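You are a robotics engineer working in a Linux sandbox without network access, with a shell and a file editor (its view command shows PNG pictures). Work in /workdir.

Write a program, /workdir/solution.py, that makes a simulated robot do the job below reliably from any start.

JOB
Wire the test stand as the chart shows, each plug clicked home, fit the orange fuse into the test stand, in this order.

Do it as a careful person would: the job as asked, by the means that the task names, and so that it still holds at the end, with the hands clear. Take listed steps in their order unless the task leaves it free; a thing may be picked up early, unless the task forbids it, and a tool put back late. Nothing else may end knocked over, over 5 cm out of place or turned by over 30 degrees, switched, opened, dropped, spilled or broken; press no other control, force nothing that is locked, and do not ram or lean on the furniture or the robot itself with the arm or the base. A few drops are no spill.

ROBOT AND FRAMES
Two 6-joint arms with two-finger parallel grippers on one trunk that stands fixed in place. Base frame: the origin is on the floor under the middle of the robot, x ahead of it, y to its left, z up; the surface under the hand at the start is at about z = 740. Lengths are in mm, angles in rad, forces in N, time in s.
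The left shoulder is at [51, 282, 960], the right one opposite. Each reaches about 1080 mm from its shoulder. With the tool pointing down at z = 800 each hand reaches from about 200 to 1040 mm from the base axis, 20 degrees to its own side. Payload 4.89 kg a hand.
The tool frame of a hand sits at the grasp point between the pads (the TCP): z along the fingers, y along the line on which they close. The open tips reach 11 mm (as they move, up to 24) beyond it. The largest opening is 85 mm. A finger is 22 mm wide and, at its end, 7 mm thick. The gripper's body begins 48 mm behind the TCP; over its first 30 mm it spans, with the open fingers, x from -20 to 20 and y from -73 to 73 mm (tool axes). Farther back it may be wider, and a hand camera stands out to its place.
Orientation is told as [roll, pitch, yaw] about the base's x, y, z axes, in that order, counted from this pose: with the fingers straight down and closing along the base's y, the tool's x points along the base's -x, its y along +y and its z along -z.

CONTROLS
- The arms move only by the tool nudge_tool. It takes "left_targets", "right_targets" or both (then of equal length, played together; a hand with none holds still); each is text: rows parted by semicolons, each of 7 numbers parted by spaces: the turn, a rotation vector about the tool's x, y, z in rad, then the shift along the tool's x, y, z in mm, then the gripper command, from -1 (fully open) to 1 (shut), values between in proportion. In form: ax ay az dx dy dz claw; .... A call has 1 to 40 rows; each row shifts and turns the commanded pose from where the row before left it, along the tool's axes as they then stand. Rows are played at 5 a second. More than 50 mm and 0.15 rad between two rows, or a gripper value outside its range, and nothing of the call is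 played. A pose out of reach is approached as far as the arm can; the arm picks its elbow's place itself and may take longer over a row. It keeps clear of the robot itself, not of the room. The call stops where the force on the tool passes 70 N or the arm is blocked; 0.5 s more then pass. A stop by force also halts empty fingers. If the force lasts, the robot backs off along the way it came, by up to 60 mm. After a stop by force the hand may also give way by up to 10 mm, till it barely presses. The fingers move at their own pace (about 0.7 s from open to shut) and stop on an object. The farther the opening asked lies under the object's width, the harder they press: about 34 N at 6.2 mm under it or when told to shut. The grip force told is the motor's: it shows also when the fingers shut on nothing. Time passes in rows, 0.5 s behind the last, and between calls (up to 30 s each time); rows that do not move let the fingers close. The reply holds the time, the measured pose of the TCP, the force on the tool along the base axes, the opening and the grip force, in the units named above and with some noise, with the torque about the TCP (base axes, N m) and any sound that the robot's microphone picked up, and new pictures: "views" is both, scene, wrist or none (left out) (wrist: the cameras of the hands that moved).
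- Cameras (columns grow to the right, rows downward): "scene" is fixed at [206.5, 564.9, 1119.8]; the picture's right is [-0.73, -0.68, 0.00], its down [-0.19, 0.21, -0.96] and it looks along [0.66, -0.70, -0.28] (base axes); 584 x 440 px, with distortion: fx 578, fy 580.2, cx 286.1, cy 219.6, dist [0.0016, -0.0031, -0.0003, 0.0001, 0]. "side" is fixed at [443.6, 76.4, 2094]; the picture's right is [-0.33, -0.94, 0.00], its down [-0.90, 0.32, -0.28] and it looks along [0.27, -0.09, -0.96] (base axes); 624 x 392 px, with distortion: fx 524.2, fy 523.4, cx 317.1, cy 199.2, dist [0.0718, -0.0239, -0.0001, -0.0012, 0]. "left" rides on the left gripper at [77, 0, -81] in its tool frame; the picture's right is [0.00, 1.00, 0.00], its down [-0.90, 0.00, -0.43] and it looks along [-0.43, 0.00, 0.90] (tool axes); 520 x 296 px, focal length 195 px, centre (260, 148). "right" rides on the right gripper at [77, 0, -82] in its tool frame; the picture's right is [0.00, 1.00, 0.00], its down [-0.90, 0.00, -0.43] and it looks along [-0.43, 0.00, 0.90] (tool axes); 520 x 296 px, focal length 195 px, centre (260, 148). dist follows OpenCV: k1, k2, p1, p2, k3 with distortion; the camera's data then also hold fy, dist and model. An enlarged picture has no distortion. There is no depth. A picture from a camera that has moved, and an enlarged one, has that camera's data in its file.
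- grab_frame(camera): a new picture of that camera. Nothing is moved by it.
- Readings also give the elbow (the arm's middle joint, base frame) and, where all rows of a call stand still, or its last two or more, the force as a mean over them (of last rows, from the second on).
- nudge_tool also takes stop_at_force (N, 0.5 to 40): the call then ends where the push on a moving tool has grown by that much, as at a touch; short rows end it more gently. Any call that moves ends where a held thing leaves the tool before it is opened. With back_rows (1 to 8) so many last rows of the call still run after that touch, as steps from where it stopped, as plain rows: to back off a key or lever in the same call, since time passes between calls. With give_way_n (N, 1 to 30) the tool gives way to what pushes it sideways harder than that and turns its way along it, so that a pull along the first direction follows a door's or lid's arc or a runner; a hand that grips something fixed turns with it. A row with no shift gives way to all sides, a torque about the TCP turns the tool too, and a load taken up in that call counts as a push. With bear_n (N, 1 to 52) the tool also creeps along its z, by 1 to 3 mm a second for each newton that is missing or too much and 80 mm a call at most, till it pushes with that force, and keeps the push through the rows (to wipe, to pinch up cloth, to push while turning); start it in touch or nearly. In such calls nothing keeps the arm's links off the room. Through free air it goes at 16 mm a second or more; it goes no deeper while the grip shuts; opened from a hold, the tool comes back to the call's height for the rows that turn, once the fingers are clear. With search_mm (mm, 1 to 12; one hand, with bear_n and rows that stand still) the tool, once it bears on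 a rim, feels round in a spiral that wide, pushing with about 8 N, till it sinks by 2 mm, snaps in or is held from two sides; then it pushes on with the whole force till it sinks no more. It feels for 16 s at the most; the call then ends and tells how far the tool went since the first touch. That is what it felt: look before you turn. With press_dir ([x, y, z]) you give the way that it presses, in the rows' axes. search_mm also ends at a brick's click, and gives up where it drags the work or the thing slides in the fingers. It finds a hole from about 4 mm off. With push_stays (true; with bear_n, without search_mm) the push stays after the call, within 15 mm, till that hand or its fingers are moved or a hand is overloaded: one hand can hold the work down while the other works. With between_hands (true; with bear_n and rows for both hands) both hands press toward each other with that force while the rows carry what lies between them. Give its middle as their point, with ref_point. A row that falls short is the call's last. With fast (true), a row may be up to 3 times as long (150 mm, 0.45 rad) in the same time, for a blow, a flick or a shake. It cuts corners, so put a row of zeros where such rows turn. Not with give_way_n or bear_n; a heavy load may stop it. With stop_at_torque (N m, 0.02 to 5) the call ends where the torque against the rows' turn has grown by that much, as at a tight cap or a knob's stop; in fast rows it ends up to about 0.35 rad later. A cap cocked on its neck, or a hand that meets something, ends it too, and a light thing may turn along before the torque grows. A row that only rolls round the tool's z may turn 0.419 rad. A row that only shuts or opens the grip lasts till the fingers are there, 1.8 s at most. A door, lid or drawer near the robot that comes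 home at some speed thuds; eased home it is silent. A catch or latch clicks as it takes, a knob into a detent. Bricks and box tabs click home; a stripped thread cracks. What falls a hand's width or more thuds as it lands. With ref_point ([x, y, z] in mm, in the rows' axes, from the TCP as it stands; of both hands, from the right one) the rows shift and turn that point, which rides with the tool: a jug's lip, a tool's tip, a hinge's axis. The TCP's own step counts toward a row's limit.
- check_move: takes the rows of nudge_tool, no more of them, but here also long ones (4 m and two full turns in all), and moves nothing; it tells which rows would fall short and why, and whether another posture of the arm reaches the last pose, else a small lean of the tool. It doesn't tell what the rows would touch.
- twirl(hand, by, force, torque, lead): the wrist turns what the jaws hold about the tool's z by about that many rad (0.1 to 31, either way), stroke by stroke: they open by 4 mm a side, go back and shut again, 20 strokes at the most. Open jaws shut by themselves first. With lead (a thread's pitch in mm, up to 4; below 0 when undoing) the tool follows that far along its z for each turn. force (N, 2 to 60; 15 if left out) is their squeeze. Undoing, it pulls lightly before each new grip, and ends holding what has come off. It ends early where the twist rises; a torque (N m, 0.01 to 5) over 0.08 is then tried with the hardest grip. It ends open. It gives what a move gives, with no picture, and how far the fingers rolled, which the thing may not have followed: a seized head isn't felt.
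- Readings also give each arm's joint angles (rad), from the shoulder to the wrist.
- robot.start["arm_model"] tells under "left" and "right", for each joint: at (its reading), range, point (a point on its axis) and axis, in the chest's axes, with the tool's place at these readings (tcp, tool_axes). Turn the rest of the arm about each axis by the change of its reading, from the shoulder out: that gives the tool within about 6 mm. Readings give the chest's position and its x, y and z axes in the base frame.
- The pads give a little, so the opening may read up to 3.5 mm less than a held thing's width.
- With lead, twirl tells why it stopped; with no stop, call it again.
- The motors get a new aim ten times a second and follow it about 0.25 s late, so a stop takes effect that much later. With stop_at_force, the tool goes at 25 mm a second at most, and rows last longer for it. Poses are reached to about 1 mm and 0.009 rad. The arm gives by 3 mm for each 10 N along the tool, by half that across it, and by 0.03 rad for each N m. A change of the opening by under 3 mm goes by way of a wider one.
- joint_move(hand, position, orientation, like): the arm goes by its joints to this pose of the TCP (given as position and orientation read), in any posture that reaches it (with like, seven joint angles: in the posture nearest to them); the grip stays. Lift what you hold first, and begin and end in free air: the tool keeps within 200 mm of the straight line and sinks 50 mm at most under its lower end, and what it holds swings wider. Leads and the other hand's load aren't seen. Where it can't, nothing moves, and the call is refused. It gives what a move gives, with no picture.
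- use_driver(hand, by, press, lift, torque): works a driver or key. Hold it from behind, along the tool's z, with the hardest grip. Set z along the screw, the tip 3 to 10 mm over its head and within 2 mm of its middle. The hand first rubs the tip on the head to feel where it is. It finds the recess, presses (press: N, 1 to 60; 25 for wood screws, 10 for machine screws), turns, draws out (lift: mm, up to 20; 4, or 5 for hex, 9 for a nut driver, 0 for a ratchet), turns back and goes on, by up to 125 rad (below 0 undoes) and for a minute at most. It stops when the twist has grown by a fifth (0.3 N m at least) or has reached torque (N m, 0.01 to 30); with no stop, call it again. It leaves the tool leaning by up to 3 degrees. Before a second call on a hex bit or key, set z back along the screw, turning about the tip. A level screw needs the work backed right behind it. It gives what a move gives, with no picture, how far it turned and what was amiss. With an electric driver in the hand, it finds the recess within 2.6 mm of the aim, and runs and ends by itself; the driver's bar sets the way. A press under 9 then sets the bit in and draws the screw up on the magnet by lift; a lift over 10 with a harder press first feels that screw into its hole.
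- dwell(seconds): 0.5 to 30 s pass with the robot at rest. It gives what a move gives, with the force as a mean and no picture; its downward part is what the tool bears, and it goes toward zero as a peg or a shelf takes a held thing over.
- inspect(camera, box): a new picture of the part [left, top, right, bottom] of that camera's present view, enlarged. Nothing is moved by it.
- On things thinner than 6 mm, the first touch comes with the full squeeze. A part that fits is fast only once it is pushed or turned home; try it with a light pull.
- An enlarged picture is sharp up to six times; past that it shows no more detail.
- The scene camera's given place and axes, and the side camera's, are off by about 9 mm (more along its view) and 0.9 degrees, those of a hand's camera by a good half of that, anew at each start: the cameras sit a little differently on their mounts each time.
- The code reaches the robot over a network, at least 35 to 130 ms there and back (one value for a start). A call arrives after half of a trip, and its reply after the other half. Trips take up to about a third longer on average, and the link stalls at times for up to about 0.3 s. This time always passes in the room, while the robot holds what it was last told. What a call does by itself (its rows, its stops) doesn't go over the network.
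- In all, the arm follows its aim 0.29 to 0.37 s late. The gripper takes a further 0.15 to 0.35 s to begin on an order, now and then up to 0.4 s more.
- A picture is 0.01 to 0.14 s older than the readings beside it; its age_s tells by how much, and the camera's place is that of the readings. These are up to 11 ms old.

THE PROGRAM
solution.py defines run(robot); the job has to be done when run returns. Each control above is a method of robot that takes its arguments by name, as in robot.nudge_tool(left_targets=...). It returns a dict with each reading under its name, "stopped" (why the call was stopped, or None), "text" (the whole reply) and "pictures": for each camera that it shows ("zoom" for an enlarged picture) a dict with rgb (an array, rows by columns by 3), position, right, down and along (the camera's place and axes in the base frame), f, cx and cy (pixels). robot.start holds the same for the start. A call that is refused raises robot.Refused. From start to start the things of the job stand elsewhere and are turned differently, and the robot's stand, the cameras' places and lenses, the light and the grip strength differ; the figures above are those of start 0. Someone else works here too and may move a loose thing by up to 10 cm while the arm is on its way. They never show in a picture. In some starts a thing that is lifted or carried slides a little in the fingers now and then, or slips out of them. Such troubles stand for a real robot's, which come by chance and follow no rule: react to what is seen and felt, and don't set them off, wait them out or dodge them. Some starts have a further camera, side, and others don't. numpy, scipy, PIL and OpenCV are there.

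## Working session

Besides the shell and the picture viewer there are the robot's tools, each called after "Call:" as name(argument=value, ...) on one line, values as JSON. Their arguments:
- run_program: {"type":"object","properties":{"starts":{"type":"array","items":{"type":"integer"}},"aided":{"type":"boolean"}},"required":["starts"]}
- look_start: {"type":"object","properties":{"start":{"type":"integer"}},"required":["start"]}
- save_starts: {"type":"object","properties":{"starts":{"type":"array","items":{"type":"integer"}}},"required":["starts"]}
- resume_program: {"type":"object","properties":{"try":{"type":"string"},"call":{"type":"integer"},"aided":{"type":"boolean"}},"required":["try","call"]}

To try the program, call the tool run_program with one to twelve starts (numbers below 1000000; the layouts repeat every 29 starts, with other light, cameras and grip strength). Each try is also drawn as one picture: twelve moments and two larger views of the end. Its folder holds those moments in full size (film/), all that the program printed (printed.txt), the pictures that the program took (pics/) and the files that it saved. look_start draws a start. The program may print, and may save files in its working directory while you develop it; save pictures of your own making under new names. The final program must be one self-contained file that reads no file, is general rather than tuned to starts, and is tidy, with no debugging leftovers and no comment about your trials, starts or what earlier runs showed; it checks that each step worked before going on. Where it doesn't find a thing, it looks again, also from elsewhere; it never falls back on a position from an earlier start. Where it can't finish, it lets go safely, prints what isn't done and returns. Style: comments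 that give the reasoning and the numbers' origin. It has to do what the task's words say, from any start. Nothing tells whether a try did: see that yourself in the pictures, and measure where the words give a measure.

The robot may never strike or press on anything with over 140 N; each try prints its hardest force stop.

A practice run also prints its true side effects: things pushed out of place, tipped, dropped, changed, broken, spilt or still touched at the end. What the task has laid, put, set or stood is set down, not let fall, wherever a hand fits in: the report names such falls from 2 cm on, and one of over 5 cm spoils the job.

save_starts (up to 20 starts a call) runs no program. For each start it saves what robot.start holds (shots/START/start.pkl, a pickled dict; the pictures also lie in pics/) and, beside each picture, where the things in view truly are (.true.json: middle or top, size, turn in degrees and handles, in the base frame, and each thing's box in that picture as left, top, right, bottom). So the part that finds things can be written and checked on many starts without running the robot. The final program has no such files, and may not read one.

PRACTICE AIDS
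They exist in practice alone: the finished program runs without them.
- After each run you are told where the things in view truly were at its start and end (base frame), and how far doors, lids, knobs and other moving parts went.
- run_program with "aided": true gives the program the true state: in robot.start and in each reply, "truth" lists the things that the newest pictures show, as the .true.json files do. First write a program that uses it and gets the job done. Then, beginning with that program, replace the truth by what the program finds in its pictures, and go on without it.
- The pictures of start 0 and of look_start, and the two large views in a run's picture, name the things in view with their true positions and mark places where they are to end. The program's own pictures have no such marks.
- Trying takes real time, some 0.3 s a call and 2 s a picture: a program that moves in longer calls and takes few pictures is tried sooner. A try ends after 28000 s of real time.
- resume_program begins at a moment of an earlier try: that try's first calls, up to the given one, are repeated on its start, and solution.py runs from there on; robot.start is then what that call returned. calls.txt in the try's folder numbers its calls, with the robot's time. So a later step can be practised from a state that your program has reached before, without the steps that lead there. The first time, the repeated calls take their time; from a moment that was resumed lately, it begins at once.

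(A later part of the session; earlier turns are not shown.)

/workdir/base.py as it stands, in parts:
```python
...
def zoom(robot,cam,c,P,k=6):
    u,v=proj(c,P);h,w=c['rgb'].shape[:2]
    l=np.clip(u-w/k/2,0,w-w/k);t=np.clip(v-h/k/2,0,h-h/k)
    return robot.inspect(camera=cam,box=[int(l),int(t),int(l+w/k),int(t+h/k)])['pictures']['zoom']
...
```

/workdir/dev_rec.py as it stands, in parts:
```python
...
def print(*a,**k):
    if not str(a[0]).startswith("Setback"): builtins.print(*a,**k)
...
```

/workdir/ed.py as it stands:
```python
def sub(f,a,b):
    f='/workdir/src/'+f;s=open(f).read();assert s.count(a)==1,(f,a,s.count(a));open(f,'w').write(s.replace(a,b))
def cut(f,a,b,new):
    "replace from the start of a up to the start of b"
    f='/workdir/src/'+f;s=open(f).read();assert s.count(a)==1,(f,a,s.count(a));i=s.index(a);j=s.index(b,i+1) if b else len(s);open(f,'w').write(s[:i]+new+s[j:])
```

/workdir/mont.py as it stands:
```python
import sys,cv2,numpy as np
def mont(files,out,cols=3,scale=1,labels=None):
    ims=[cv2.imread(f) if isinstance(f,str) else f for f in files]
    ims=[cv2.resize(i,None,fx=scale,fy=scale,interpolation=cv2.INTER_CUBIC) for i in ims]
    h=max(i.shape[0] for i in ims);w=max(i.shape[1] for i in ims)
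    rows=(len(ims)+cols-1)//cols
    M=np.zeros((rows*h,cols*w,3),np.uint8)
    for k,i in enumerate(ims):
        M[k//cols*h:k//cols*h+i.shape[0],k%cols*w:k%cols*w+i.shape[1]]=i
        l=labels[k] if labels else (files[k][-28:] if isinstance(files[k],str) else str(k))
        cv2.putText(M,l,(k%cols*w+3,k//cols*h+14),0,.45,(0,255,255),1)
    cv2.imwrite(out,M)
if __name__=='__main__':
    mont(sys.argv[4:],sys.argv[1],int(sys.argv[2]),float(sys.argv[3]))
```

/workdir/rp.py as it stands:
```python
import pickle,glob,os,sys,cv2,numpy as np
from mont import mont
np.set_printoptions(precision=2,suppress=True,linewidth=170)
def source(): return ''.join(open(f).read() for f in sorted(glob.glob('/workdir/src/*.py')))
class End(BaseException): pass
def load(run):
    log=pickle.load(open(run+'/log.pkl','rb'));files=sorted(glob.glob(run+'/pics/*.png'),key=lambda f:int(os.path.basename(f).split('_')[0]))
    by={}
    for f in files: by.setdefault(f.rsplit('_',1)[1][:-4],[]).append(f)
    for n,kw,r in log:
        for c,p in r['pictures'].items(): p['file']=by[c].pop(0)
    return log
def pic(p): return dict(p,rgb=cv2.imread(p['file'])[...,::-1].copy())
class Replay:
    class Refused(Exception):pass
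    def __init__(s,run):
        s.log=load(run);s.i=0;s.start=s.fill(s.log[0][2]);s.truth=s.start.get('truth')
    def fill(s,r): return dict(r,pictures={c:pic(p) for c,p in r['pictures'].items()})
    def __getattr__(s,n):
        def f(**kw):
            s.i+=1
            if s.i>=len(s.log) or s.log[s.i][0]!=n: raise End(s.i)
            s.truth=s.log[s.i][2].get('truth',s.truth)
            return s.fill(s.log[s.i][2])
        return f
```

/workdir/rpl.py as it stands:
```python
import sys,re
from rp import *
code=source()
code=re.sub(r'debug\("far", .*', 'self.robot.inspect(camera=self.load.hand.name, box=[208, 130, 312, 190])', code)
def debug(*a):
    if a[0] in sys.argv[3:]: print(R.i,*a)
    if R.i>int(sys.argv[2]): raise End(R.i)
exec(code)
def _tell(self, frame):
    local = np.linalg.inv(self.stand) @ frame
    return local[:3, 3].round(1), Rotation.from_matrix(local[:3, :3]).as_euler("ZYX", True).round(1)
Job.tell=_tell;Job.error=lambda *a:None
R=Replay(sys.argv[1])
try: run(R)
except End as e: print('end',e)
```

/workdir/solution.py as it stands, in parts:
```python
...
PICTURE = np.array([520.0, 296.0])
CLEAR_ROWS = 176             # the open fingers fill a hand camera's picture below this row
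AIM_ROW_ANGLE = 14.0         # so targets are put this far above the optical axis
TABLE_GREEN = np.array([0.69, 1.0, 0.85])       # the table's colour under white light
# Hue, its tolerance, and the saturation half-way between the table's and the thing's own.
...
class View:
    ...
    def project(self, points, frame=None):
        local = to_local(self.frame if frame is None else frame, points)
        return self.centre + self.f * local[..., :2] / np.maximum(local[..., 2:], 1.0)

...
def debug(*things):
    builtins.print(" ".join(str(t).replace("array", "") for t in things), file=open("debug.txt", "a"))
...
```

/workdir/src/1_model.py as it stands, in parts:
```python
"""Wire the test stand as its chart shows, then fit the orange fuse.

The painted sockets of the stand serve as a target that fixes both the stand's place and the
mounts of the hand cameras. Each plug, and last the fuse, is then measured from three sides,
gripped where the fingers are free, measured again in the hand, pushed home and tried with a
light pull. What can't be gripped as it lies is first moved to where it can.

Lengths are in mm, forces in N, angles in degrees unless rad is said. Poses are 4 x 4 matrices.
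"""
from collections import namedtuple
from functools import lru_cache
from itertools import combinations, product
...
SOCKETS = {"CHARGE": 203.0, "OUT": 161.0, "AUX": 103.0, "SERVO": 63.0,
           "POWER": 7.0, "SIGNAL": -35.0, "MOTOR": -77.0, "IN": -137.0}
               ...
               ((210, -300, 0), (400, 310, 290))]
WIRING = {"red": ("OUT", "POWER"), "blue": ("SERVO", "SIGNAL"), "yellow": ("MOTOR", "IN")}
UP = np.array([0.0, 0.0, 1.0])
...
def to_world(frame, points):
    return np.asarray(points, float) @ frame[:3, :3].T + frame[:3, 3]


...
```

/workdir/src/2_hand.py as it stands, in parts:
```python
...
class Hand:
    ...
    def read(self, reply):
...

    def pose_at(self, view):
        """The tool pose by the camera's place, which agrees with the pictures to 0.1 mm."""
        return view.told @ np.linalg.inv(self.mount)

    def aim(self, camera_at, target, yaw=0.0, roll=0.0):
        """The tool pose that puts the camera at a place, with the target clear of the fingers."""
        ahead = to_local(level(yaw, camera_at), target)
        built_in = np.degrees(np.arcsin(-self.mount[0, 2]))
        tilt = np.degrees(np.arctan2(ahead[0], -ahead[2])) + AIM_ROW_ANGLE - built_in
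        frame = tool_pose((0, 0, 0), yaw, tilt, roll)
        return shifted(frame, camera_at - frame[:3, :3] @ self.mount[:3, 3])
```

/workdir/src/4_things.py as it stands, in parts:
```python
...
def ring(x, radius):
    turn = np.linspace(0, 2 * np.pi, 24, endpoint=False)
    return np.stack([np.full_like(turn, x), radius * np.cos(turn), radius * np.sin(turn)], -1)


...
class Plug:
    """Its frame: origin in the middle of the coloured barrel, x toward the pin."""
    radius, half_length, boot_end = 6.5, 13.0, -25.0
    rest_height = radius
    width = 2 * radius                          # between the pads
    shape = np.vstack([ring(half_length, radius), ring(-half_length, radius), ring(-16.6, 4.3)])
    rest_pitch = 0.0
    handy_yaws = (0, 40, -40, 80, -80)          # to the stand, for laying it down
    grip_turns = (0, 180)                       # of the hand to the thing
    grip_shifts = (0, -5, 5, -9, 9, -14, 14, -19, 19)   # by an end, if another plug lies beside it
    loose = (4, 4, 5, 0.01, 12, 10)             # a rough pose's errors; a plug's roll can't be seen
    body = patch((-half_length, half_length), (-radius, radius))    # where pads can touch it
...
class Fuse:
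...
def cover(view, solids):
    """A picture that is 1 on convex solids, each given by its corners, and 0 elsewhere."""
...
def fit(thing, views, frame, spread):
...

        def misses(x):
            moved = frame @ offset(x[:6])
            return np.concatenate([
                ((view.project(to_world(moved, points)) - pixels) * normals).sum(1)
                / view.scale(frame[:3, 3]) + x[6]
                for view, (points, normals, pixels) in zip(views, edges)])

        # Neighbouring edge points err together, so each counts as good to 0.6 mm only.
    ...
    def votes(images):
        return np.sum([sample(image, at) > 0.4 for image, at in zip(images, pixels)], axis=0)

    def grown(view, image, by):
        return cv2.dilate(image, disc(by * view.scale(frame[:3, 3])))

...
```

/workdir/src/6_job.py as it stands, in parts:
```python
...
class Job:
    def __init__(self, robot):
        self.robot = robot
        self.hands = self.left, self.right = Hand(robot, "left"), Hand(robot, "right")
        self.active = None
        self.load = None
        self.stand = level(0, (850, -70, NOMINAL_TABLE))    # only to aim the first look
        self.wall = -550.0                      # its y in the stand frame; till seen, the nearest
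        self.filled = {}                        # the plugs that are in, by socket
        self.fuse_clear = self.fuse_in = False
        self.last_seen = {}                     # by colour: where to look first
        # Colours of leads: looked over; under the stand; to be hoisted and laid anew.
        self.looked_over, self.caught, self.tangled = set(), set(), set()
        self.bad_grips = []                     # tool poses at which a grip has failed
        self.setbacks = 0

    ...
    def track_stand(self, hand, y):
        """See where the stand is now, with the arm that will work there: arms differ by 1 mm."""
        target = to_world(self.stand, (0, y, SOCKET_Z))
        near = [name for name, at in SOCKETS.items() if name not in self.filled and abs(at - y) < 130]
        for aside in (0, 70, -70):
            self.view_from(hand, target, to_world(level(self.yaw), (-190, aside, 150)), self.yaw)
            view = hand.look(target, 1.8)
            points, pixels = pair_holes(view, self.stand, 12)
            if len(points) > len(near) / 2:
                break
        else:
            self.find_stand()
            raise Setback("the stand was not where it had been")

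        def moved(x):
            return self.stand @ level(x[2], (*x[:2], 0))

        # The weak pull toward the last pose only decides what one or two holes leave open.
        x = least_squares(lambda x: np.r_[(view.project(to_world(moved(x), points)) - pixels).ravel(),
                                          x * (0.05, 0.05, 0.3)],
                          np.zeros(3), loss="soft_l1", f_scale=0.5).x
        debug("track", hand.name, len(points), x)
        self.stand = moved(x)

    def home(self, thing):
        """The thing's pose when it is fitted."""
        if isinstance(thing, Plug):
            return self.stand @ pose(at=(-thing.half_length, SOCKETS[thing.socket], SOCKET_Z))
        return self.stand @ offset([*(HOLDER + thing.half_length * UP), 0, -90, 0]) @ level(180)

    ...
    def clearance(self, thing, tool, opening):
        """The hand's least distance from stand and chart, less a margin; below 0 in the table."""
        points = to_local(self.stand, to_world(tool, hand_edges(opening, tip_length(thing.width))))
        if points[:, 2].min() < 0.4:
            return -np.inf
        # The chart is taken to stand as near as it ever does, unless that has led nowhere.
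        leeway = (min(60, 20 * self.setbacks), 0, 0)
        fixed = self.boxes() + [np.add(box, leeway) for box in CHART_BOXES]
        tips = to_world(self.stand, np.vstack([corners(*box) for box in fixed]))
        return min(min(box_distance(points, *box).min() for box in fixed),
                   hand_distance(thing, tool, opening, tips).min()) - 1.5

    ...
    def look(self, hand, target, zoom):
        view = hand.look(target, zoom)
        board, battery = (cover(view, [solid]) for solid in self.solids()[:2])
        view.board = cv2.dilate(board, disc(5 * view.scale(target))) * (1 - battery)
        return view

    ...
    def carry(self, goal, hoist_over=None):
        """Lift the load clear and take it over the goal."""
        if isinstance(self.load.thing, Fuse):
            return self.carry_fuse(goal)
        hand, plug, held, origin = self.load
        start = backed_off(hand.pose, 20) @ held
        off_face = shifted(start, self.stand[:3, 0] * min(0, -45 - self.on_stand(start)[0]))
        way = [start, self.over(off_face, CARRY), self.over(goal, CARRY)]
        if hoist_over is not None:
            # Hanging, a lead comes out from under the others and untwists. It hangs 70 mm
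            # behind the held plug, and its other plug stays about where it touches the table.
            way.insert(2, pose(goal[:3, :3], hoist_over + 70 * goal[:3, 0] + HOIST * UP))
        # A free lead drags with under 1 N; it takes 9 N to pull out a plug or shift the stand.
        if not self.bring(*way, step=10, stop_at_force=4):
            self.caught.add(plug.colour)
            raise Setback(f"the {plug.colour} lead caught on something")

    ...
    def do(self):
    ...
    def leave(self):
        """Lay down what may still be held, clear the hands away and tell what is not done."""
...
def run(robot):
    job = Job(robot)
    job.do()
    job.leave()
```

```bash
cd /workdir; python3 -c "
import cv2
a=cv2.imread('start0/pics/000_scene.png');print(a.shape)
cv2.imwrite('v/a.png',cv2.resize(a,None,fx=2.2,fy=2.2,interpolation=cv2.INTER_CUBIC))"; ls; ls runs/028_start85 runs/028_start85/film; cat build.sh sm.sh ends.py
```

```text
(440, 584, 3)
base.py
build.sh
cal0.pkl
cl.py
d6.pkl
d6.py
dev_rec.py
drop.txt
e1.py
e2.py
e3.py
ed.py
ends.py
ex1.txt
ex2.txt
far
far.py
fare.py
fd.py
fe.py
g2.py
g3.py
g4.py
g5.py
geo.py
ls.py
mk.py
mont.py
old
pics
rp.py
rpl.py
runs
s2.py
shots
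sm.sh
snap.py
solution.py
src
st.sh
start0
stats.py
t1.py
t10.py
t11.py
t12.py
t13.py
t14.py
t15.py
t16.py
t17.py
t18.py
t19.py
t2.py
t20.py
t21.py
t22.py
t23.py
t24.py
t25.py
t26.py
t3.py
t4.py
t5.py
t6.py
t7.py
t8.py
t9.py
v
zs.py
runs/028_start85:
calls.txt
debug.txt
film
film.png
log.pkl
pics
printed.txt
snaps.pkl
solution.py

runs/028_start85/film:
00_0s.png
01_32s.png
02_69s.png
03_95s.png
04_123s.png
05_171s.png
06_233s.png
07_290s.png
08_373s.png
09_477s.png
10_623s.png
11_768s.png
#!/bin/bash
cd /workdir; cat src/*.py dev_rec.py > solution.py
#!/bin/bash
# summary of a batch
for d in /workdir/runs/$1_start*; do echo "== ${d##*_}: $(grep -h 'gap orange' $d/debug.txt | tail -1 | cut -c17-) $(grep -h 'Not done' $d/printed.txt | tr '\n' ' ')"; grep SETBACK $d/debug.txt | cut -c9-140 | sort | uniq -c; done
# ends.py NNN : the last track/gap views of each run of a batch
from rp import *
ims=[];lab=[]
for run in sorted(glob.glob(f'runs/{sys.argv[1]}_start*')):
    log=load(run)
    c=[(i,list(r['pictures'].values())[0]) for i,(n,kw,r) in enumerate(log) if n=='inspect']
    p=[(i,p) for i,p in c if 3.3<p['f']/195<3.7][-1]
    f=sorted(glob.glob(run+'/film/*.png'))[-1]
    ims+= [cv2.resize(cv2.imread(f),(394,296)),cv2.resize(cv2.imread(p[1]['file']),(520,296))[:,63:457]];lab+=[run[5:],'']
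mont(ims,'v/m.png',4,1,lab)
```

View /workdir/v/a.png

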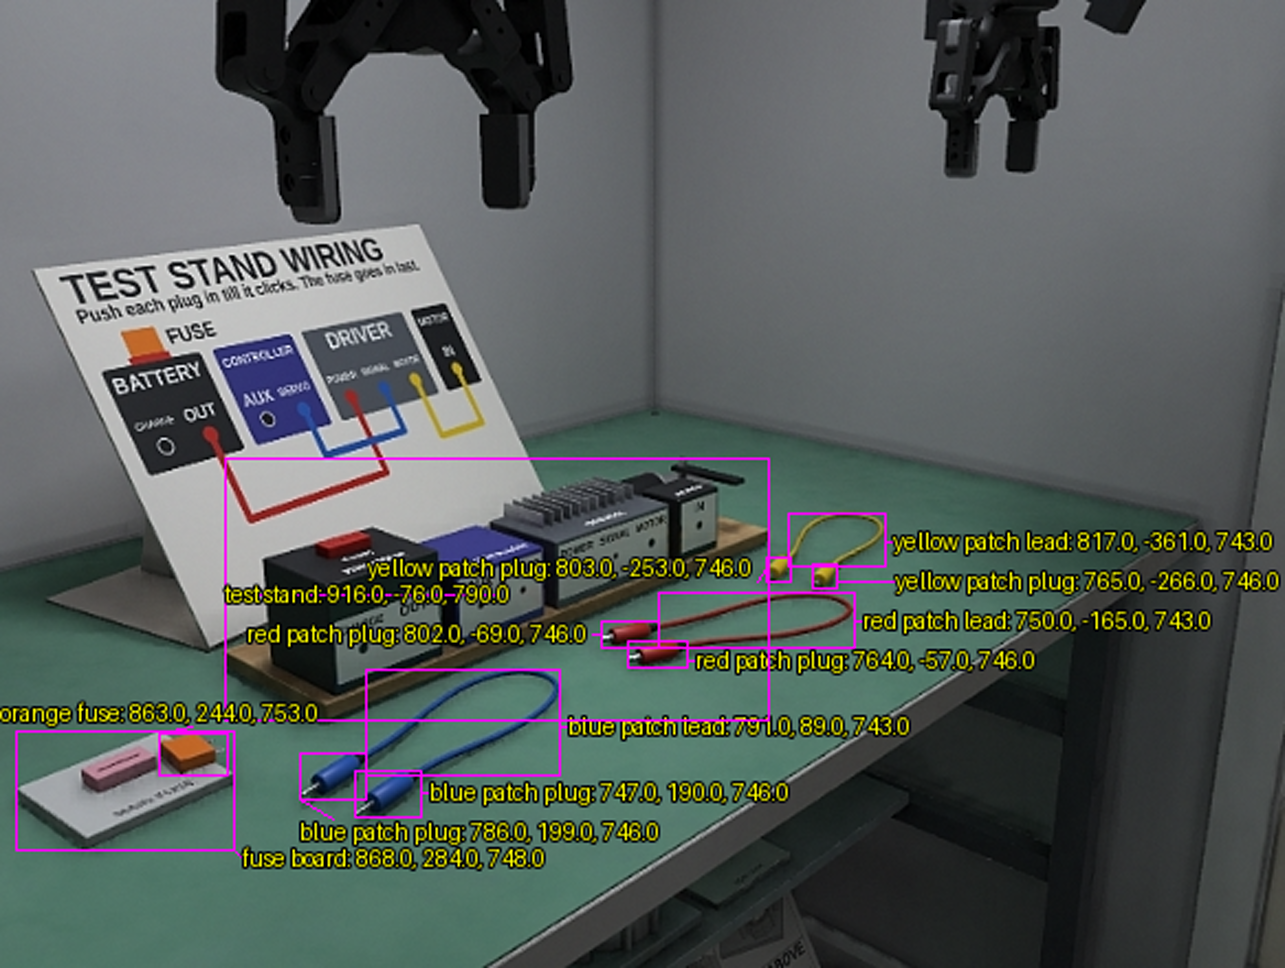

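```bash
cd /workdir; python3 - <<'E'
from ed import *
cut('1_model.py','"""Wire the test stand','from collections','''"""Wire the test stand as its chart shows, then fit the orange fuse.

The row of sockets serves as a target that fixes both the stand's place and the mounts of the
hand cameras. Each plug, and last the fuse, is then measured from three sides, gripped where the
fingers are free and pushed in till it is heard to snap. A last look checks that it sits home.
What can't be gripped as it lies is first moved to where it can, and a lead that would get wound
round another is hoisted and laid anew. A step that fails is begun again from a fresh look.

Lengths are in mm, forces in N, angles in degrees unless rad is said. Poses are 4 x 4 matrices.
"""
''')
sub('1_model.py','''WIRING = {"red"''','''# As printed on the chart, which adds: "Push each plug in till it clicks. The fuse goes in last."
WIRING = {"red"''')
cut('2_hand.py','    def pose_at(','    def aim(','')
sub('6_job.py','''        hand, plug, held, origin = self.load
''','''        hand, plug, held, _ = self.load
''')
sub('6_job.py','''        # The chart is taken to stand as near as it ever does, unless that has led nowhere.
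''','''        # The chart's place is not measured, so it is taken to be near, unless that has led nowhere.
''')
sub('6_job.py','''# its y in the stand frame; till seen, the nearest''','''# its y in the stand frame; cautious till it is seen''')
E
cat > final.sh <<'E'
#!/bin/bash
cd /workdir; cat src/*.py | grep -v '^ *debug(' > solution.py
E
chmod +x final.sh; ./final.sh; python3 -m py_compile solution.py && awk 'length>100{print FILENAME": "FNR": "$0}' solution.py
python3 - <<'E'
import ast,re,collections
s=open('/workdir/solution.py').read();t=ast.parse(s)
words=collections.Counter(re.findall(r'[A-Za-z_]\w*',s))
for n in ast.walk(t):
    if isinstance(n,(ast.FunctionDef,ast.ClassDef)) and words[n.name]<2: print('unused def',n.name)
    if isinstance(n,ast.FunctionDef):
        st={x.id for x in ast.walk(n) if isinstance(x,ast.Name) and isinstance(x.ctx,ast.Store)}|{a.arg for a in n.args.args}
        ld={x.id for x in ast.walk(n) if isinstance(x,ast.Name) and isinstance(x.ctx,ast.Load)}
        u=st-ld-{'_','self'}
        if u: print('unused local',n.name,u)
    if isinstance(n,(ast.Name,ast.Attribute)) and isinstance(n.ctx,ast.Store):
        w=n.id if isinstance(n,ast.Name) else n.attr
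        if words[w]<2: print('unused',w)
    if isinstance(n,(ast.Import,ast.ImportFrom)):
        for a in n.names:
            if words[a.asname or a.name]<2: print('import',a.name)
E
```

```text
solution.py: 427:         self.whole = np.vstack([self.shape, ring(self.nose, 2.5), ring(-37, 3)])    # with some cable
solution.py: 469:             cv2.fillConvexPoly(image, cv2.convexHull(view.project(solid).round().astype(np.int32)), 1)
solution.py: 661:     itself = votes([grown(view, cover(view, [to_world(frame, thing.whole)]), 1.5) for view in views])
solution.py: 920:         near = [name for name, at in SOCKETS.items() if name not in self.filled and abs(at - y) < 130]
solution.py: 935:         x = least_squares(lambda x: np.r_[(view.project(to_world(moved(x), points)) - pixels).ravel(),
solution.py: 991:                 apart = np.linalg.norm(to_world(tool, fingertips) - to_world(bad, fingertips), axis=1)
unused def run
unused CLEAR_ROWS
unused boot_end
```

```bash
cd /workdir; python3 - <<'E'
from ed import *
sub('1_model.py','''CLEAR_ROWS = 176             # the open fingers fill a hand camera's picture below this row
AIM_ROW_ANGLE = 14.0         # so targets are put this far above the optical axis
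''','''AIM_ROW_ANGLE = 14.0         # fingers fill the picture's foot, so targets go this far above its axis
'''.replace("fingers fill the picture's foot, so targets go this far above its axis","targets go this far above the optical axis, clear of the fingers"))
sub('4_things.py','''    radius, half_length, boot_end = 6.5, 13.0, -25.0
''','''    radius, half_length = 6.5, 13.0
''')
sub('4_things.py','''        self.whole = np.vstack([self.shape, ring(self.nose, 2.5), ring(-37, 3)])    # with some cable
''','''        self.whole = np.vstack([self.shape, ring(self.nose, 2.5), ring(-37, 3)])  # and some cable
''')
sub('4_things.py','''            cv2.fillConvexPoly(image, cv2.convexHull(view.project(solid).round().astype(np.int32)), 1)
''','''            hull = cv2.convexHull(view.project(solid).round().astype(np.int32))
            cv2.fillConvexPoly(image, hull, 1)
''')
sub('4_things.py','''    itself = votes([grown(view, cover(view, [to_world(frame, thing.whole)]), 1.5) for view in views])
''','''    whole = to_world(frame, thing.whole)
    itself = votes([grown(view, cover(view, [whole]), 1.5) for view in views])
''')
sub('6_job.py','''        near = [name for name, at in SOCKETS.items() if name not in self.filled and abs(at - y) < 130]
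''','''        near = [name for name in SOCKETS.keys() - self.filled if abs(SOCKETS[name] - y) < 130]
''')
sub('6_job.py','''        # The weak pull toward the last pose only decides what one or two holes leave open.
        x = least_squares(lambda x: np.r_[(view.project(to_world(moved(x), points)) - pixels).ravel(),
                                          x * (0.05, 0.05, 0.3)],
                          np.zeros(3), loss="soft_l1", f_scale=0.5).x
''','''        def misses(x):
            return (view.project(to_world(moved(x), points)) - pixels).ravel()

        # The weak pull toward the last pose only decides what one or two holes leave open.
        x = least_squares(lambda x: np.r_[misses(x), x * (0.05, 0.05, 0.3)], np.zeros(3),
                          loss="soft_l1", f_scale=0.5).x
''')
sub('6_job.py','''                apart = np.linalg.norm(to_world(tool, fingertips) - to_world(bad, fingertips), axis=1)
                merit -= max(0.0, 8 - apart.max())
''','''                apart = to_world(tool, fingertips) - to_world(bad, fingertips)
                merit -= max(0.0, 8 - np.linalg.norm(apart, axis=1).max())
''')
sub('6_job.py','''    job.do()
    job.leave()
''','''    try:
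        job.do()
    finally:
        job.leave()
''')
E
./final.sh; python3 -m py_compile solution.py && awk 'length>100{print FILENAME": "FNR": "$0}' solution.py; grep -n -i "debug\|truth\|trial\|earlier\|start" solution.py; wc -l solution.py; python3 -c "print([n for n in range(100,130) if n%29==18])"
```

```text
solution.py: 427:         self.whole = np.vstack([self.shape, ring(self.nose, 2.5), ring(-37, 3)])    # with some cable
solution.py: 469:             cv2.fillConvexPoly(image, cv2.convexHull(view.project(solid).round().astype(np.int32)), 1)
solution.py: 661:     itself = votes([grown(view, cover(view, [to_world(frame, thing.whole)]), 1.5) for view in views])
solution.py: 920:         near = [name for name, at in SOCKETS.items() if name not in self.filled and abs(at - y) < 130]
solution.py: 935:         x = least_squares(lambda x: np.r_[(view.project(to_world(moved(x), points)) - pixels).ravel(),
solution.py: 991:                 apart = np.linalg.norm(to_world(tool, fingertips) - to_world(bad, fingertips), axis=1)
197:        self.read(robot.start)
199:        self.gains = white_balance(robot.start["pictures"][name]["rgb"])
200:        view = View(robot.start["pictures"][name])
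203:        self.measure_arm(robot.start["arm_model"][name], robot.start["chest position"])
223:        self.snapped |= any(line.startswith("heard") and ("snap" in line or "click" in line)
247:    def way(self, start, goal, step, turn):
248:        """Evenly spaced tool poses after start, up to the goal."""
249:        first, final = (np.r_[frame[:3, 3], self.angles(frame)] for frame in (start, goal))
910:        view = View(self.robot.start["pictures"]["right"], self.right.fix, self.right.gains)
1202:        start = backed_off(hand.pose, 20) @ held
1203:        off_face = shifted(start, self.stand[:3, 0] * min(0, -45 - self.on_stand(start)[0]))
1204:        way = [start, self.over(off_face, CARRY), self.over(goal, CARRY)]
1217:        start = backed_off(hand.pose, 20) @ held
1218:        ends = [self.over(frame, 55) @ np.linalg.inv(held) for frame in (start, goal)]
1223:        self.bring(start, *(self.over(tool, height) @ held for tool, height
1533 solution.py
[105]Traceback (most recent call last):
  File "<stdin>", line 2, in <module>
  File "/workdir/ed.py", line 2, in sub
    f='/workdir/src/'+f;s=open(f).read();assert s.count(a)==1,(f,a,s.count(a));open(f,'w').write(s.replace(a,b))
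                                                ^^^^^^^^^^^^^
AssertionError: ('/workdir/src/1_model.py', "CLEAR_ROWS = 176             # the open fingers fill a hand camera's picture below this row\nAIM_ROW_ANGLE = 14.0         # so targets are put this far above the optical axis\n", 0)
```

```bash
cd /workdir; grep -n "CLEAR_ROWS\|AIM_ROW_ANGLE\|^PICTURE\|^TRAVEL" src/*.py
```

```text
src/2_hand.py:2:PICTURE = np.array([520.0, 296.0])
src/2_hand.py:3:CLEAR_ROWS = 176             # the open fingers fill a hand camera's picture below this row
src/2_hand.py:4:AIM_ROW_ANGLE = 14.0         # so targets are put this far above the optical axis
src/2_hand.py:73:TRAVEL = 140.0               # TCP height at which fingers and camera clear the 100 mm stand
src/2_hand.py:185:        tilt = np.degrees(np.arctan2(ahead[0], -ahead[2])) + AIM_ROW_ANGLE - built_in
```

```bash
cd /workdir; python3 - <<'E'
from ed import *
sub('2_hand.py','''CLEAR_ROWS = 176             # the open fingers fill a hand camera's picture below this row
AIM_ROW_ANGLE = 14.0         # so targets are put this far above the optical axis
''','''AIM_ABOVE = 14.0             # targets go this far above the optical axis, clear of the fingers
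''')
sub('2_hand.py','+ AIM_ROW_ANGLE','+ AIM_ABOVE')
sub('4_things.py','''    radius, half_length, boot_end = 6.5, 13.0, -25.0
''','''    radius, half_length = 6.5, 13.0
''')
sub('4_things.py','''        self.whole = np.vstack([self.shape, ring(self.nose, 2.5), ring(-37, 3)])    # with some cable
''','''        self.whole = np.vstack([self.shape, ring(self.nose, 2.5), ring(-37, 3)])  # and some cable
''')
sub('4_things.py','''            cv2.fillConvexPoly(image, cv2.convexHull(view.project(solid).round().astype(np.int32)), 1)
''','''            hull = cv2.convexHull(view.project(solid).round().astype(np.int32))
            cv2.fillConvexPoly(image, hull, 1)
''')
sub('4_things.py','''    itself = votes([grown(view, cover(view, [to_world(frame, thing.whole)]), 1.5) for view in views])
''','''    whole = to_world(frame, thing.whole)
    itself = votes([grown(view, cover(view, [whole]), 1.5) for view in views])
''')
sub('6_job.py','''        near = [name for name, at in SOCKETS.items() if name not in self.filled and abs(at - y) < 130]
''','''        near = [name for name in SOCKETS.keys() - self.filled if abs(SOCKETS[name] - y) < 130]
''')
sub('6_job.py','''        # The weak pull toward the last pose only decides what one or two holes leave open.
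        x = least_squares(lambda x: np.r_[(view.project(to_world(moved(x), points)) - pixels).ravel(),
                                          x * (0.05, 0.05, 0.3)],
                          np.zeros(3), loss="soft_l1", f_scale=0.5).x
''','''        def misses(x):
            return (view.project(to_world(moved(x), points)) - pixels).ravel()

        # The weak pull toward the last pose only decides what one or two holes leave open.
        x = least_squares(lambda x: np.r_[misses(x), x * (0.05, 0.05, 0.3)], np.zeros(3),
                          loss="soft_l1", f_scale=0.5).x
''')
sub('6_job.py','''                apart = np.linalg.norm(to_world(tool, fingertips) - to_world(bad, fingertips), axis=1)
                merit -= max(0.0, 8 - apart.max())
''','''                apart = to_world(tool, fingertips) - to_world(bad, fingertips)
                merit -= max(0.0, 8 - np.linalg.norm(apart, axis=1).max())
''')
sub('6_job.py','''    job.do()
    job.leave()
''','''    try:
        job.do()
    finally:
        job.leave()
''')
E
./final.sh; python3 -m py_compile solution.py && awk 'length>100{print FILENAME": "FNR": "$0}' solution.py; wc -l solution.py; python3 rpl.py runs/028_start85 1000 gap 2>&1 | tail -12
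```

```text
1538 solution.py
286 gap red plug [-0.87 -0.26 -0.  ] 0.88 None
288 gap red plug [0.38 0.01 0.  ] 0.86 None
290 gap blue plug [-0.13  0.05  0.  ] 0.88 None
292 gap blue plug [-1.02 -0.15  0.  ] 0.83 None
295 gap yellow plug [-1.76 -1.21  0.  ] 0.88 None
297 gap yellow plug [-0.43 -0.97 -0.  ] 0.85 None
361 gap orange fuse [-0.23 -0.13  0.  ] 1.0 None
```

Call:
run_program(starts=[100,101,102,103,104,105,106,107,108,109,110,111])

```text
start 100: the program ran to its end; ended at 764 s after 349 calls; force stops 0; side effects: none; picture: runs/029_start100/film.png
truly, at the start (base frame, mm): red patch lead middle [729.0, -229.0, 743.0]; red patch plug middle [740.0, -121.0, 746.0], turned 158.0 degrees; red patch plug middle [778.0, -132.0, 746.0], turned -11.0 degrees; blue patch lead middle [758.0, 141.0, 743.0]; blue patch plug middle [728.0, 247.0, 746.0], turned 11.0 degrees; blue patch plug middle [768.0, 251.0, 746.0], turned -177.0 degrees; yellow patch lead middle [704.0, -386.0, 743.0]; yellow patch plug middle [715.0, -278.0, 746.0], turned 146.0 degrees; yellow patch plug middle [754.0, -289.0, 746.0], turned 157.0 degrees; test stand middle [885.0, -106.0, 790.0], turned -89.0 degrees; orange fuse middle [676.0, 241.0, 745.0], turned 135.0 degrees
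truly, at the end (base frame, mm): red patch lead middle [709.0, -27.0, 762.0]; red patch plug middle [808.0, 53.0, 782.0], turned -34.0 degrees; red patch plug middle [810.0, -101.0, 782.0], turned 87.0 degrees; blue patch lead middle [707.0, -96.0, 769.0]; blue patch plug middle [814.0, -143.0, 782.0], turned 93.0 degrees; blue patch plug middle [812.0, -45.0, 782.0], turned 92.0 degrees; yellow patch lead middle [710.0, -210.0, 760.0]; yellow patch plug middle [813.0, -185.0, 782.0], turned 3.0 degrees; yellow patch plug middle [814.0, -245.0, 782.0], turned 80.0 degrees; test stand middle [885.0, -106.0, 790.0], turned -89.0 degrees
Setback: the fingers met something beside the yellow plug.

start 101: the program ran to its end; ended at 626 s after 291 calls; force stops 0; side effects: none; picture: runs/029_start101/film.png
truly, at the start (base frame, mm): red patch lead middle [717.0, -145.0, 743.0]; red patch plug middle [727.0, -36.0, 746.0], turned 160.0 degrees; red patch plug middle [766.0, -47.0, 746.0], turned -11.0 degrees; blue patch lead middle [779.0, 210.0, 743.0]; blue patch plug middle [774.0, 321.0, 746.0], turned -2.0 degrees; blue patch plug middle [813.0, 316.0, 746.0], turned 170.0 degrees; yellow patch lead middle [757.0, -364.0, 743.0]; yellow patch plug middle [729.0, -259.0, 746.0], turned 166.0 degrees; yellow patch plug middle [769.0, -256.0, 746.0], turned 176.0 degrees; test stand middle [908.0, -96.0, 790.0], turned -93.0 degrees; orange fuse middle [632.0, 290.0, 745.0], turned -73.0 degrees
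truly, at the end (base frame, mm): red patch lead middle [738.0, -2.0, 762.0]; red patch plug middle [843.0, 68.0, 782.0], turned -69.0 degrees; red patch plug middle [834.0, -86.0, 782.0], turned 85.0 degrees; blue patch lead middle [731.0, -73.0, 767.0]; blue patch plug middle [834.0, -128.0, 782.0], turned -97.0 degrees; blue patch plug middle [839.0, -30.0, 782.0], turned 89.0 degrees; yellow patch lead middle [723.0, -191.0, 762.0]; yellow patch plug middle [829.0, -170.0, 781.0], turned -43.0 degrees; yellow patch plug middle [826.0, -230.0, 782.0], turned 87.0 degrees; test stand middle [908.0, -96.0, 790.0], turned -93.0 degrees

start 102: the program ran to its end; ended at 623 s after 283 calls; force stops 0; side effects: none; picture: runs/029_start102/film.png
truly, at the start (base frame, mm): red patch lead middle [800.0, -145.0, 743.0]; red patch plug middle [766.0, -41.0, 746.0], turned -177.0 degrees; red patch plug middle [806.0, -36.0, 746.0], turned 12.0 degrees; blue patch lead middle [730.0, 218.0, 743.0]; blue patch plug middle [723.0, 329.0, 746.0], turned -1.0 degrees; blue patch plug middle [763.0, 324.0, 746.0], turned 171.0 degrees; yellow patch lead middle [840.0, -373.0, 743.0]; yellow patch plug middle [765.0, -294.0, 746.0], turned -170.0 degrees; yellow patch plug middle [799.0, -272.0, 746.0], turned -155.0 degrees; test stand middle [913.0, -59.0, 790.0], turned -91.0 degrees; orange fuse middle [817.0, 307.0, 745.0], turned -17.0 degrees
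truly, at the end (base frame, mm): red patch lead middle [739.0, 29.0, 762.0]; red patch plug middle [841.0, 102.0, 782.0], turned -67.0 degrees; red patch plug middle [838.0, -51.0, 782.0], turned 86.0 degrees; blue patch lead middle [735.0, -44.0, 766.0]; blue patch plug middle [840.0, -94.0, 782.0], turned -102.0 degrees; blue patch plug middle [842.0, 4.0, 782.0], turned 90.0 degrees; yellow patch lead middle [732.0, -160.0, 763.0]; yellow patch plug middle [837.0, -136.0, 782.0], turned 80.0 degrees; yellow patch plug middle [835.0, -195.0, 782.0], turned 90.0 degrees; test stand middle [913.0, -59.0, 790.0], turned -91.0 degrees

start 103: the program ran to its end; ended at 696 s after 321 calls; force stops 0; side effects: none; picture: runs/029_start103/film.png
truly, at the start (base frame, mm): red patch lead middle [737.0, -130.0, 743.0]; red patch plug middle [723.0, -22.0, 746.0], turned 172.0 degrees; red patch plug middle [763.0, -24.0, 746.0], turned 1.0 degrees; blue patch lead middle [831.0, 178.0, 743.0]; blue patch plug middle [745.0, 248.0, 746.0], turned -141.0 degrees; blue patch plug middle [776.0, 273.0, 746.0], turned -146.0 degrees; yellow patch lead middle [765.0, -441.0, 743.0]; yellow patch plug middle [739.0, -335.0, 746.0], turned 161.0 degrees; yellow patch plug middle [779.0, -333.0, 746.0], turned 175.0 degrees; test stand middle [889.0, -97.0, 790.0], turned -92.0 degrees; orange fuse middle [717.0, 309.0, 745.0], turned 84.0 degrees
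truly, at the end (base frame, mm): red patch lead middle [715.0, -8.0, 762.0]; red patch plug middle [817.0, 67.0, 782.0], turned -45.0 degrees; red patch plug middle [814.0, -86.0, 782.0], turned 83.0 degrees; blue patch lead middle [711.0, -74.0, 764.0]; blue patch plug middle [815.0, -128.0, 782.0], turned -92.0 degrees; blue patch plug middle [817.0, -31.0, 782.0], turned 90.0 degrees; yellow patch lead middle [707.0, -193.0, 762.0]; yellow patch plug middle [812.0, -170.0, 782.0], turned -85.0 degrees; yellow patch plug middle [810.0, -230.0, 782.0], turned 80.0 degrees; test stand middle [888.0, -94.0, 790.0], turned -91.0 degrees

start 104: the program ran to its end; ended at 897 s after 424 calls; force stops 0; side effects: none; picture: runs/029_start104/film.png
truly, at the start (base frame, mm): red patch lead middle [755.0, -213.0, 744.0]; red patch plug middle [715.0, -111.0, 746.0], turned -170.0 degrees; red patch plug middle [754.0, -103.0, 746.0], turned -169.0 degrees; blue patch lead middle [743.0, 133.0, 743.0]; blue patch plug middle [727.0, 243.0, 746.0], turned 4.0 degrees; blue patch plug middle [767.0, 241.0, 746.0], turned 176.0 degrees; yellow patch lead middle [734.0, -393.0, 743.0]; yellow patch plug middle [733.0, -284.0, 746.0], turned -14.0 degrees; yellow patch plug middle [803.0, -300.0, 746.0], turned 154.0 degrees; test stand middle [890.0, -121.0, 790.0], turned -89.0 degrees; orange fuse middle [723.0, 299.0, 745.0], turned 128.0 degrees
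truly, at the end (base frame, mm): red patch lead middle [714.0, -40.0, 764.0]; red patch plug middle [814.0, 38.0, 782.0], turned 89.0 degrees; red patch plug middle [815.0, -116.0, 782.0], turned 87.0 degrees; blue patch lead middle [711.0, -111.0, 768.0]; blue patch plug middle [817.0, -158.0, 782.0], turned 107.0 degrees; blue patch plug middle [817.0, -60.0, 782.0], turned 91.0 degrees; yellow patch lead middle [712.0, -228.0, 763.0]; yellow patch plug middle [816.0, -200.0, 782.0], turned -81.0 degrees; yellow patch plug middle [817.0, -260.0, 782.0], turned 88.0 degrees; test stand middle [890.0, -121.0, 790.0], turned -89.0 degrees
Setback: the orange fuse slipped out of the fingers.
Setback: the orange fuse did not snap home.
Setback: the orange fuse slipped out of the fingers.
Setback: the orange fuse did not snap home.

start 105: the program ran to its end; ended at 779 s after 363 calls; force stops 0; side effects: none; picture: runs/029_start105/film.png
truly, at the start (base frame, mm): red patch lead middle [723.0, -132.0, 743.0]; red patch plug middle [755.0, -27.0, 746.0], turned -25.0 degrees; red patch plug middle [770.0, -41.0, 746.0], turned 165.0 degrees; blue patch lead middle [803.0, 28.0, 745.0]; blue patch plug middle [753.0, 128.0, 746.0], turned -164.0 degrees; blue patch plug middle [791.0, 138.0, 746.0], turned -164.0 degrees; yellow patch lead middle [711.0, -421.0, 743.0]; yellow patch plug middle [741.0, -316.0, 746.0], turned 131.0 degrees; yellow patch plug middle [777.0, -334.0, 746.0], turned 146.0 degrees; test stand middle [910.0, -173.0, 790.0], turned -91.0 degrees; orange fuse middle [702.0, 144.0, 745.0], turned -153.0 degrees
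truly, at the end (base frame, mm): red patch lead middle [738.0, -87.0, 761.0]; red patch plug middle [840.0, -12.0, 782.0], turned -89.0 degrees; red patch plug middle [836.0, -165.0, 782.0], turned -91.0 degrees; blue patch lead middle [732.0, -154.0, 767.0]; blue patch plug middle [837.0, -207.0, 782.0], turned -99.0 degrees; blue patch plug middle [840.0, -110.0, 782.0], turned 90.0 degrees; yellow patch lead middle [729.0, -274.0, 763.0]; yellow patch plug middle [834.0, -249.0, 782.0], turned 68.0 degrees; yellow patch plug middle [832.0, -309.0, 782.0], turned 89.0 degrees; test stand middle [910.0, -173.0, 790.0], turned -91.0 degrees
Setback: the fingers met something beside the red plug.

start 106: the program ran to its end; ended at 701 s after 325 calls; force stops 0; side effects: none; picture: runs/029_start106/film.png
truly, at the start (base frame, mm): red patch lead middle [829.0, -101.0, 743.0]; red patch plug middle [772.0, -9.0, 746.0], turned -160.0 degrees; red patch plug middle [808.0, 7.0, 746.0], turned -155.0 degrees; blue patch lead middle [710.0, 104.0, 743.0]; blue patch plug middle [709.0, 215.0, 746.0], turned -4.0 degrees; blue patch plug middle [748.0, 208.0, 746.0], turned 168.0 degrees; yellow patch lead middle [776.0, -390.0, 743.0]; yellow patch plug middle [776.0, -281.0, 746.0], turned 147.0 degrees; yellow patch plug middle [816.0, -289.0, 746.0], turned 161.0 degrees; test stand middle [913.0, -131.0, 790.0], turned -88.0 degrees; orange fuse middle [717.0, -13.0, 745.0], turned 81.0 degrees; fuse board middle [919.0, 230.0, 748.0], turned -86.0 degrees
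truly, at the end (base frame, mm): red patch lead middle [734.0, -54.0, 767.0]; red patch plug middle [838.0, -128.0, 782.0], turned -97.0 degrees; red patch plug middle [832.0, 26.0, 782.0], turned -98.0 degrees; blue patch lead middle [734.0, -124.0, 771.0]; blue patch plug middle [842.0, -170.0, 782.0], turned 94.0 degrees; blue patch plug middle [838.0, -72.0, 782.0], turned 93.0 degrees; yellow patch lead middle [739.0, -242.0, 762.0]; yellow patch plug middle [842.0, -212.0, 782.0], turned -58.0 degrees; yellow patch plug middle [844.0, -271.0, 782.0], turned 84.0 degrees; test stand middle [913.0, -131.0, 790.0], turned -88.0 degrees

start 107: the program ran to its end; ended at 685 s after 322 calls; force stops 0; side effects: none; picture: runs/029_start107/film.png
truly, at the start (base frame, mm): red patch lead middle [704.0, -211.0, 743.0]; red patch plug middle [746.0, -111.0, 746.0], turned 142.0 degrees; red patch plug middle [780.0, -133.0, 746.0], turned -29.0 degrees; blue patch lead middle [712.0, 125.0, 743.0]; blue patch plug middle [737.0, 233.0, 746.0], turned -18.0 degrees; blue patch plug middle [774.0, 217.0, 746.0], turned 155.0 degrees; yellow patch lead middle [743.0, -432.0, 743.0]; yellow patch plug middle [722.0, -325.0, 746.0], turned 158.0 degrees; yellow patch plug middle [762.0, -325.0, 746.0], turned 173.0 degrees; test stand middle [893.0, -82.0, 790.0], turned -86.0 degrees
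truly, at the end (base frame, mm): red patch lead middle [712.0, -9.0, 762.0]; red patch plug middle [808.0, 73.0, 782.0], turned -77.0 degrees; red patch plug middle [817.0, -80.0, 782.0], turned 89.0 degrees; blue patch lead middle [714.0, -80.0, 767.0]; blue patch plug middle [822.0, -122.0, 782.0], turned 113.0 degrees; blue patch plug middle [817.0, -24.0, 782.0], turned 96.0 degrees; yellow patch lead middle [721.0, -198.0, 762.0]; yellow patch plug middle [823.0, -164.0, 782.0], turned 44.0 degrees; yellow patch plug middle [827.0, -224.0, 782.0], turned 92.0 degrees; test stand middle [893.0, -82.0, 790.0], turned -86.0 degrees

start 108: the program ran to its end; ended at 643 s after 290 calls; force stops 0; side effects: none; picture: runs/029_start108/film.png
truly, at the start (base frame, mm): red patch lead middle [759.0, -122.0, 743.0]; red patch plug middle [762.0, -14.0, 746.0], turned 164.0 degrees; red patch plug middle [801.0, -22.0, 746.0], turned -7.0 degrees; blue patch lead middle [742.0, 183.0, 743.0]; blue patch plug middle [718.0, 291.0, 746.0], turned 8.0 degrees; blue patch plug middle [758.0, 293.0, 746.0], turned 180.0 degrees; yellow patch lead middle [764.0, -342.0, 743.0]; yellow patch plug middle [709.0, -249.0, 746.0], turned -179.0 degrees; yellow patch plug middle [747.0, -235.0, 746.0], turned -169.0 degrees; test stand middle [900.0, -29.0, 790.0], turned -89.0 degrees; orange fuse middle [646.0, 256.0, 745.0], turned 124.0 degrees; fuse board middle [918.0, 292.0, 748.0], turned -111.0 degrees
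truly, at the end (base frame, mm): red patch lead middle [724.0, 54.0, 762.0]; red patch plug middle [824.0, 130.0, 782.0], turned -85.0 degrees; red patch plug middle [825.0, -23.0, 782.0], turned 87.0 degrees; blue patch lead middle [721.0, -18.0, 767.0]; blue patch plug middle [828.0, -66.0, 782.0], turned -137.0 degrees; blue patch plug middle [827.0, 32.0, 782.0], turned 92.0 degrees; yellow patch lead middle [722.0, -135.0, 762.0]; yellow patch plug middle [826.0, -108.0, 782.0], turned 55.0 degrees; yellow patch plug middle [827.0, -168.0, 782.0], turned 89.0 degrees; test stand middle [900.0, -29.0, 790.0], turned -89.0 degrees

start 109: the program ran to its end; ended at 928 s after 409 calls; force stops 0; side effects: none; picture: runs/029_start109/film.png
truly, at the start (base frame, mm): red patch lead middle [735.0, -107.0, 743.0]; red patch plug middle [760.0, -1.0, 746.0], turned 152.0 degrees; red patch plug middle [796.0, -17.0, 746.0], turned -19.0 degrees; blue patch lead middle [718.0, 44.0, 743.0]; blue patch plug middle [714.0, 155.0, 746.0], turned 11.0 degrees; blue patch plug middle [754.0, 149.0, 746.0], turned 168.0 degrees; yellow patch lead middle [779.0, -361.0, 743.0]; yellow patch plug middle [707.0, -279.0, 746.0], turned -172.0 degrees; yellow patch plug middle [742.0, -259.0, 746.0], turned -157.0 degrees; test stand middle [910.0, -141.0, 790.0], turned -90.0 degrees; orange fuse middle [655.0, 257.0, 745.0], turned -142.0 degrees
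truly, at the end (base frame, mm): red patch lead middle [736.0, -57.0, 761.0]; red patch plug middle [835.0, 19.0, 782.0], turned 95.0 degrees; red patch plug middle [836.0, -135.0, 782.0], turned 87.0 degrees; blue patch lead middle [732.0, -128.0, 767.0]; blue patch plug middle [838.0, -177.0, 782.0], turned 99.0 degrees; blue patch plug middle [838.0, -79.0, 782.0], turned 91.0 degrees; yellow patch lead middle [737.0, -242.0, 757.0]; yellow patch plug middle [836.0, -219.0, 781.0], turned 21.0 degrees; yellow patch plug middle [836.0, -279.0, 782.0], turned 87.0 degrees; test stand middle [910.0, -141.0, 790.0], turned -90.0 degrees
Setback: the fingers did not close on the yellow plug alone.
Setback: the yellow plug is no longer where it was seen.
Setback: the yellow plug is no longer where it was seen.
Setback: the yellow plug is no longer where it was seen.
Setback: the yellow plug is no longer where it was seen.

start 110: the program ran to its end; ended at 914 s after 411 calls; force stops 0; side effects: none; picture: runs/029_start110/film.png
truly, at the start (base frame, mm): red patch lead middle [780.0, -47.0, 743.0]; red patch plug middle [735.0, 52.0, 746.0], turned 14.0 degrees; red patch plug middle [774.0, 62.0, 747.0], turned -159.0 degrees; blue patch lead middle [778.0, 112.0, 743.0]; blue patch plug middle [735.0, 214.0, 746.0], turned -178.0 degrees; blue patch plug middle [774.0, 223.0, 746.0], turned -168.0 degrees; yellow patch lead middle [828.0, -353.0, 743.0]; yellow patch plug middle [750.0, -278.0, 746.0], turned 38.0 degrees; yellow patch plug middle [783.0, -255.0, 746.0], turned -146.0 degrees; test stand middle [904.0, -76.0, 790.0], turned -88.0 degrees; fuse board middle [866.0, 252.0, 748.0], turned -94.0 degrees; orange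 fuse middle [910.0, 201.0, 750.0], turned 147.0 degrees
truly, at the end (base frame, mm): red patch lead middle [732.0, 8.0, 768.0]; red patch plug middle [829.0, -72.0, 782.0], turned 89.0 degrees; red patch plug middle [824.0, 81.0, 781.0], turned 94.0 degrees; blue patch lead middle [724.0, -72.0, 774.0]; blue patch plug middle [833.0, -114.0, 782.0], turned -92.0 degrees; blue patch plug middle [830.0, -16.0, 782.0], turned 94.0 degrees; yellow patch lead middle [729.0, -187.0, 763.0]; yellow patch plug middle [832.0, -156.0, 782.0], turned 66.0 degrees; yellow patch plug middle [834.0, -216.0, 782.0], turned 91.0 degrees; test stand middle [904.0, -76.0, 790.0], turned -88.0 degrees
Setback: the orange fuse has moved.
Setback: the orange fuse has moved.

start 111: the program ran to its end; ended at 614 s after 287 calls; force stops 0; side effects: none; picture: runs/029_start111/film.png
truly, at the start (base frame, mm): red patch lead middle [769.0, -173.0, 743.0]; red patch plug middle [742.0, -68.0, 746.0], turned 179.0 degrees; red patch plug middle [782.0, -65.0, 746.0], turned 8.0 degrees; blue patch lead middle [804.0, 215.0, 743.0]; blue patch plug middle [734.0, 301.0, 746.0], turned 35.0 degrees; blue patch plug middle [769.0, 320.0, 746.0], turned -153.0 degrees; yellow patch lead middle [699.0, -366.0, 743.0]; yellow patch plug middle [709.0, -258.0, 746.0], turned 146.0 degrees; yellow patch plug middle [747.0, -269.0, 746.0], turned 155.0 degrees; test stand middle [915.0, -50.0, 790.0], turned -92.0 degrees
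truly, at the end (base frame, mm): red patch lead middle [744.0, 41.0, 762.0]; red patch plug middle [847.0, 113.0, 782.0], turned -66.0 degrees; red patch plug middle [841.0, -41.0, 782.0], turned 87.0 degrees; blue patch lead middle [738.0, -31.0, 767.0]; blue patch plug middle [842.0, -83.0, 782.0], turned -96.0 degrees; blue patch plug middle [846.0, 15.0, 782.0], turned 90.0 degrees; yellow patch lead middle [733.0, -148.0, 763.0]; yellow patch plug middle [838.0, -125.0, 782.0], turned -69.0 degrees; yellow patch plug middle [836.0, -185.0, 782.0], turned 87.0 degrees; test stand middle [915.0, -50.0, 790.0], turned -92.0 degrees
```

```bash
cd /workdir; ls runs/029_start100 runs/029_start100/pics | head -20; cat > ends2.py <<'E'
import glob,sys,os,cv2
from mont import mont
ims=[];lab=[]
for run in sorted(glob.glob(f'runs/{sys.argv[1]}_start*')):
    z=sorted(glob.glob(run+'/pics/*zoom.png'),key=lambda f:int(os.path.basename(f).split('_')[0]))[-1]
    f=sorted(glob.glob(run+'/film/*.png'))[-1]
    ims+= [cv2.resize(cv2.imread(f),(394,296)),cv2.rotate(cv2.resize(cv2.imread(z),(520,296))[:,63:457],cv2.ROTATE_180)];lab+=[run[5:],'']
mont(ims,'v/m.png',4,1,lab)
E
python3 ends2.py 029
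```

```text
runs/029_start100:
calls.txt
film
film.png
pics
printed.txt
solution.py

runs/029_start100/pics:
000_left.json
000_left.png
000_right.json
000_right.png
000_scene.json
000_scene.png
000_side.json
000_side.png
005_zoom.json
005_zoom.png
006_zoom.json
```

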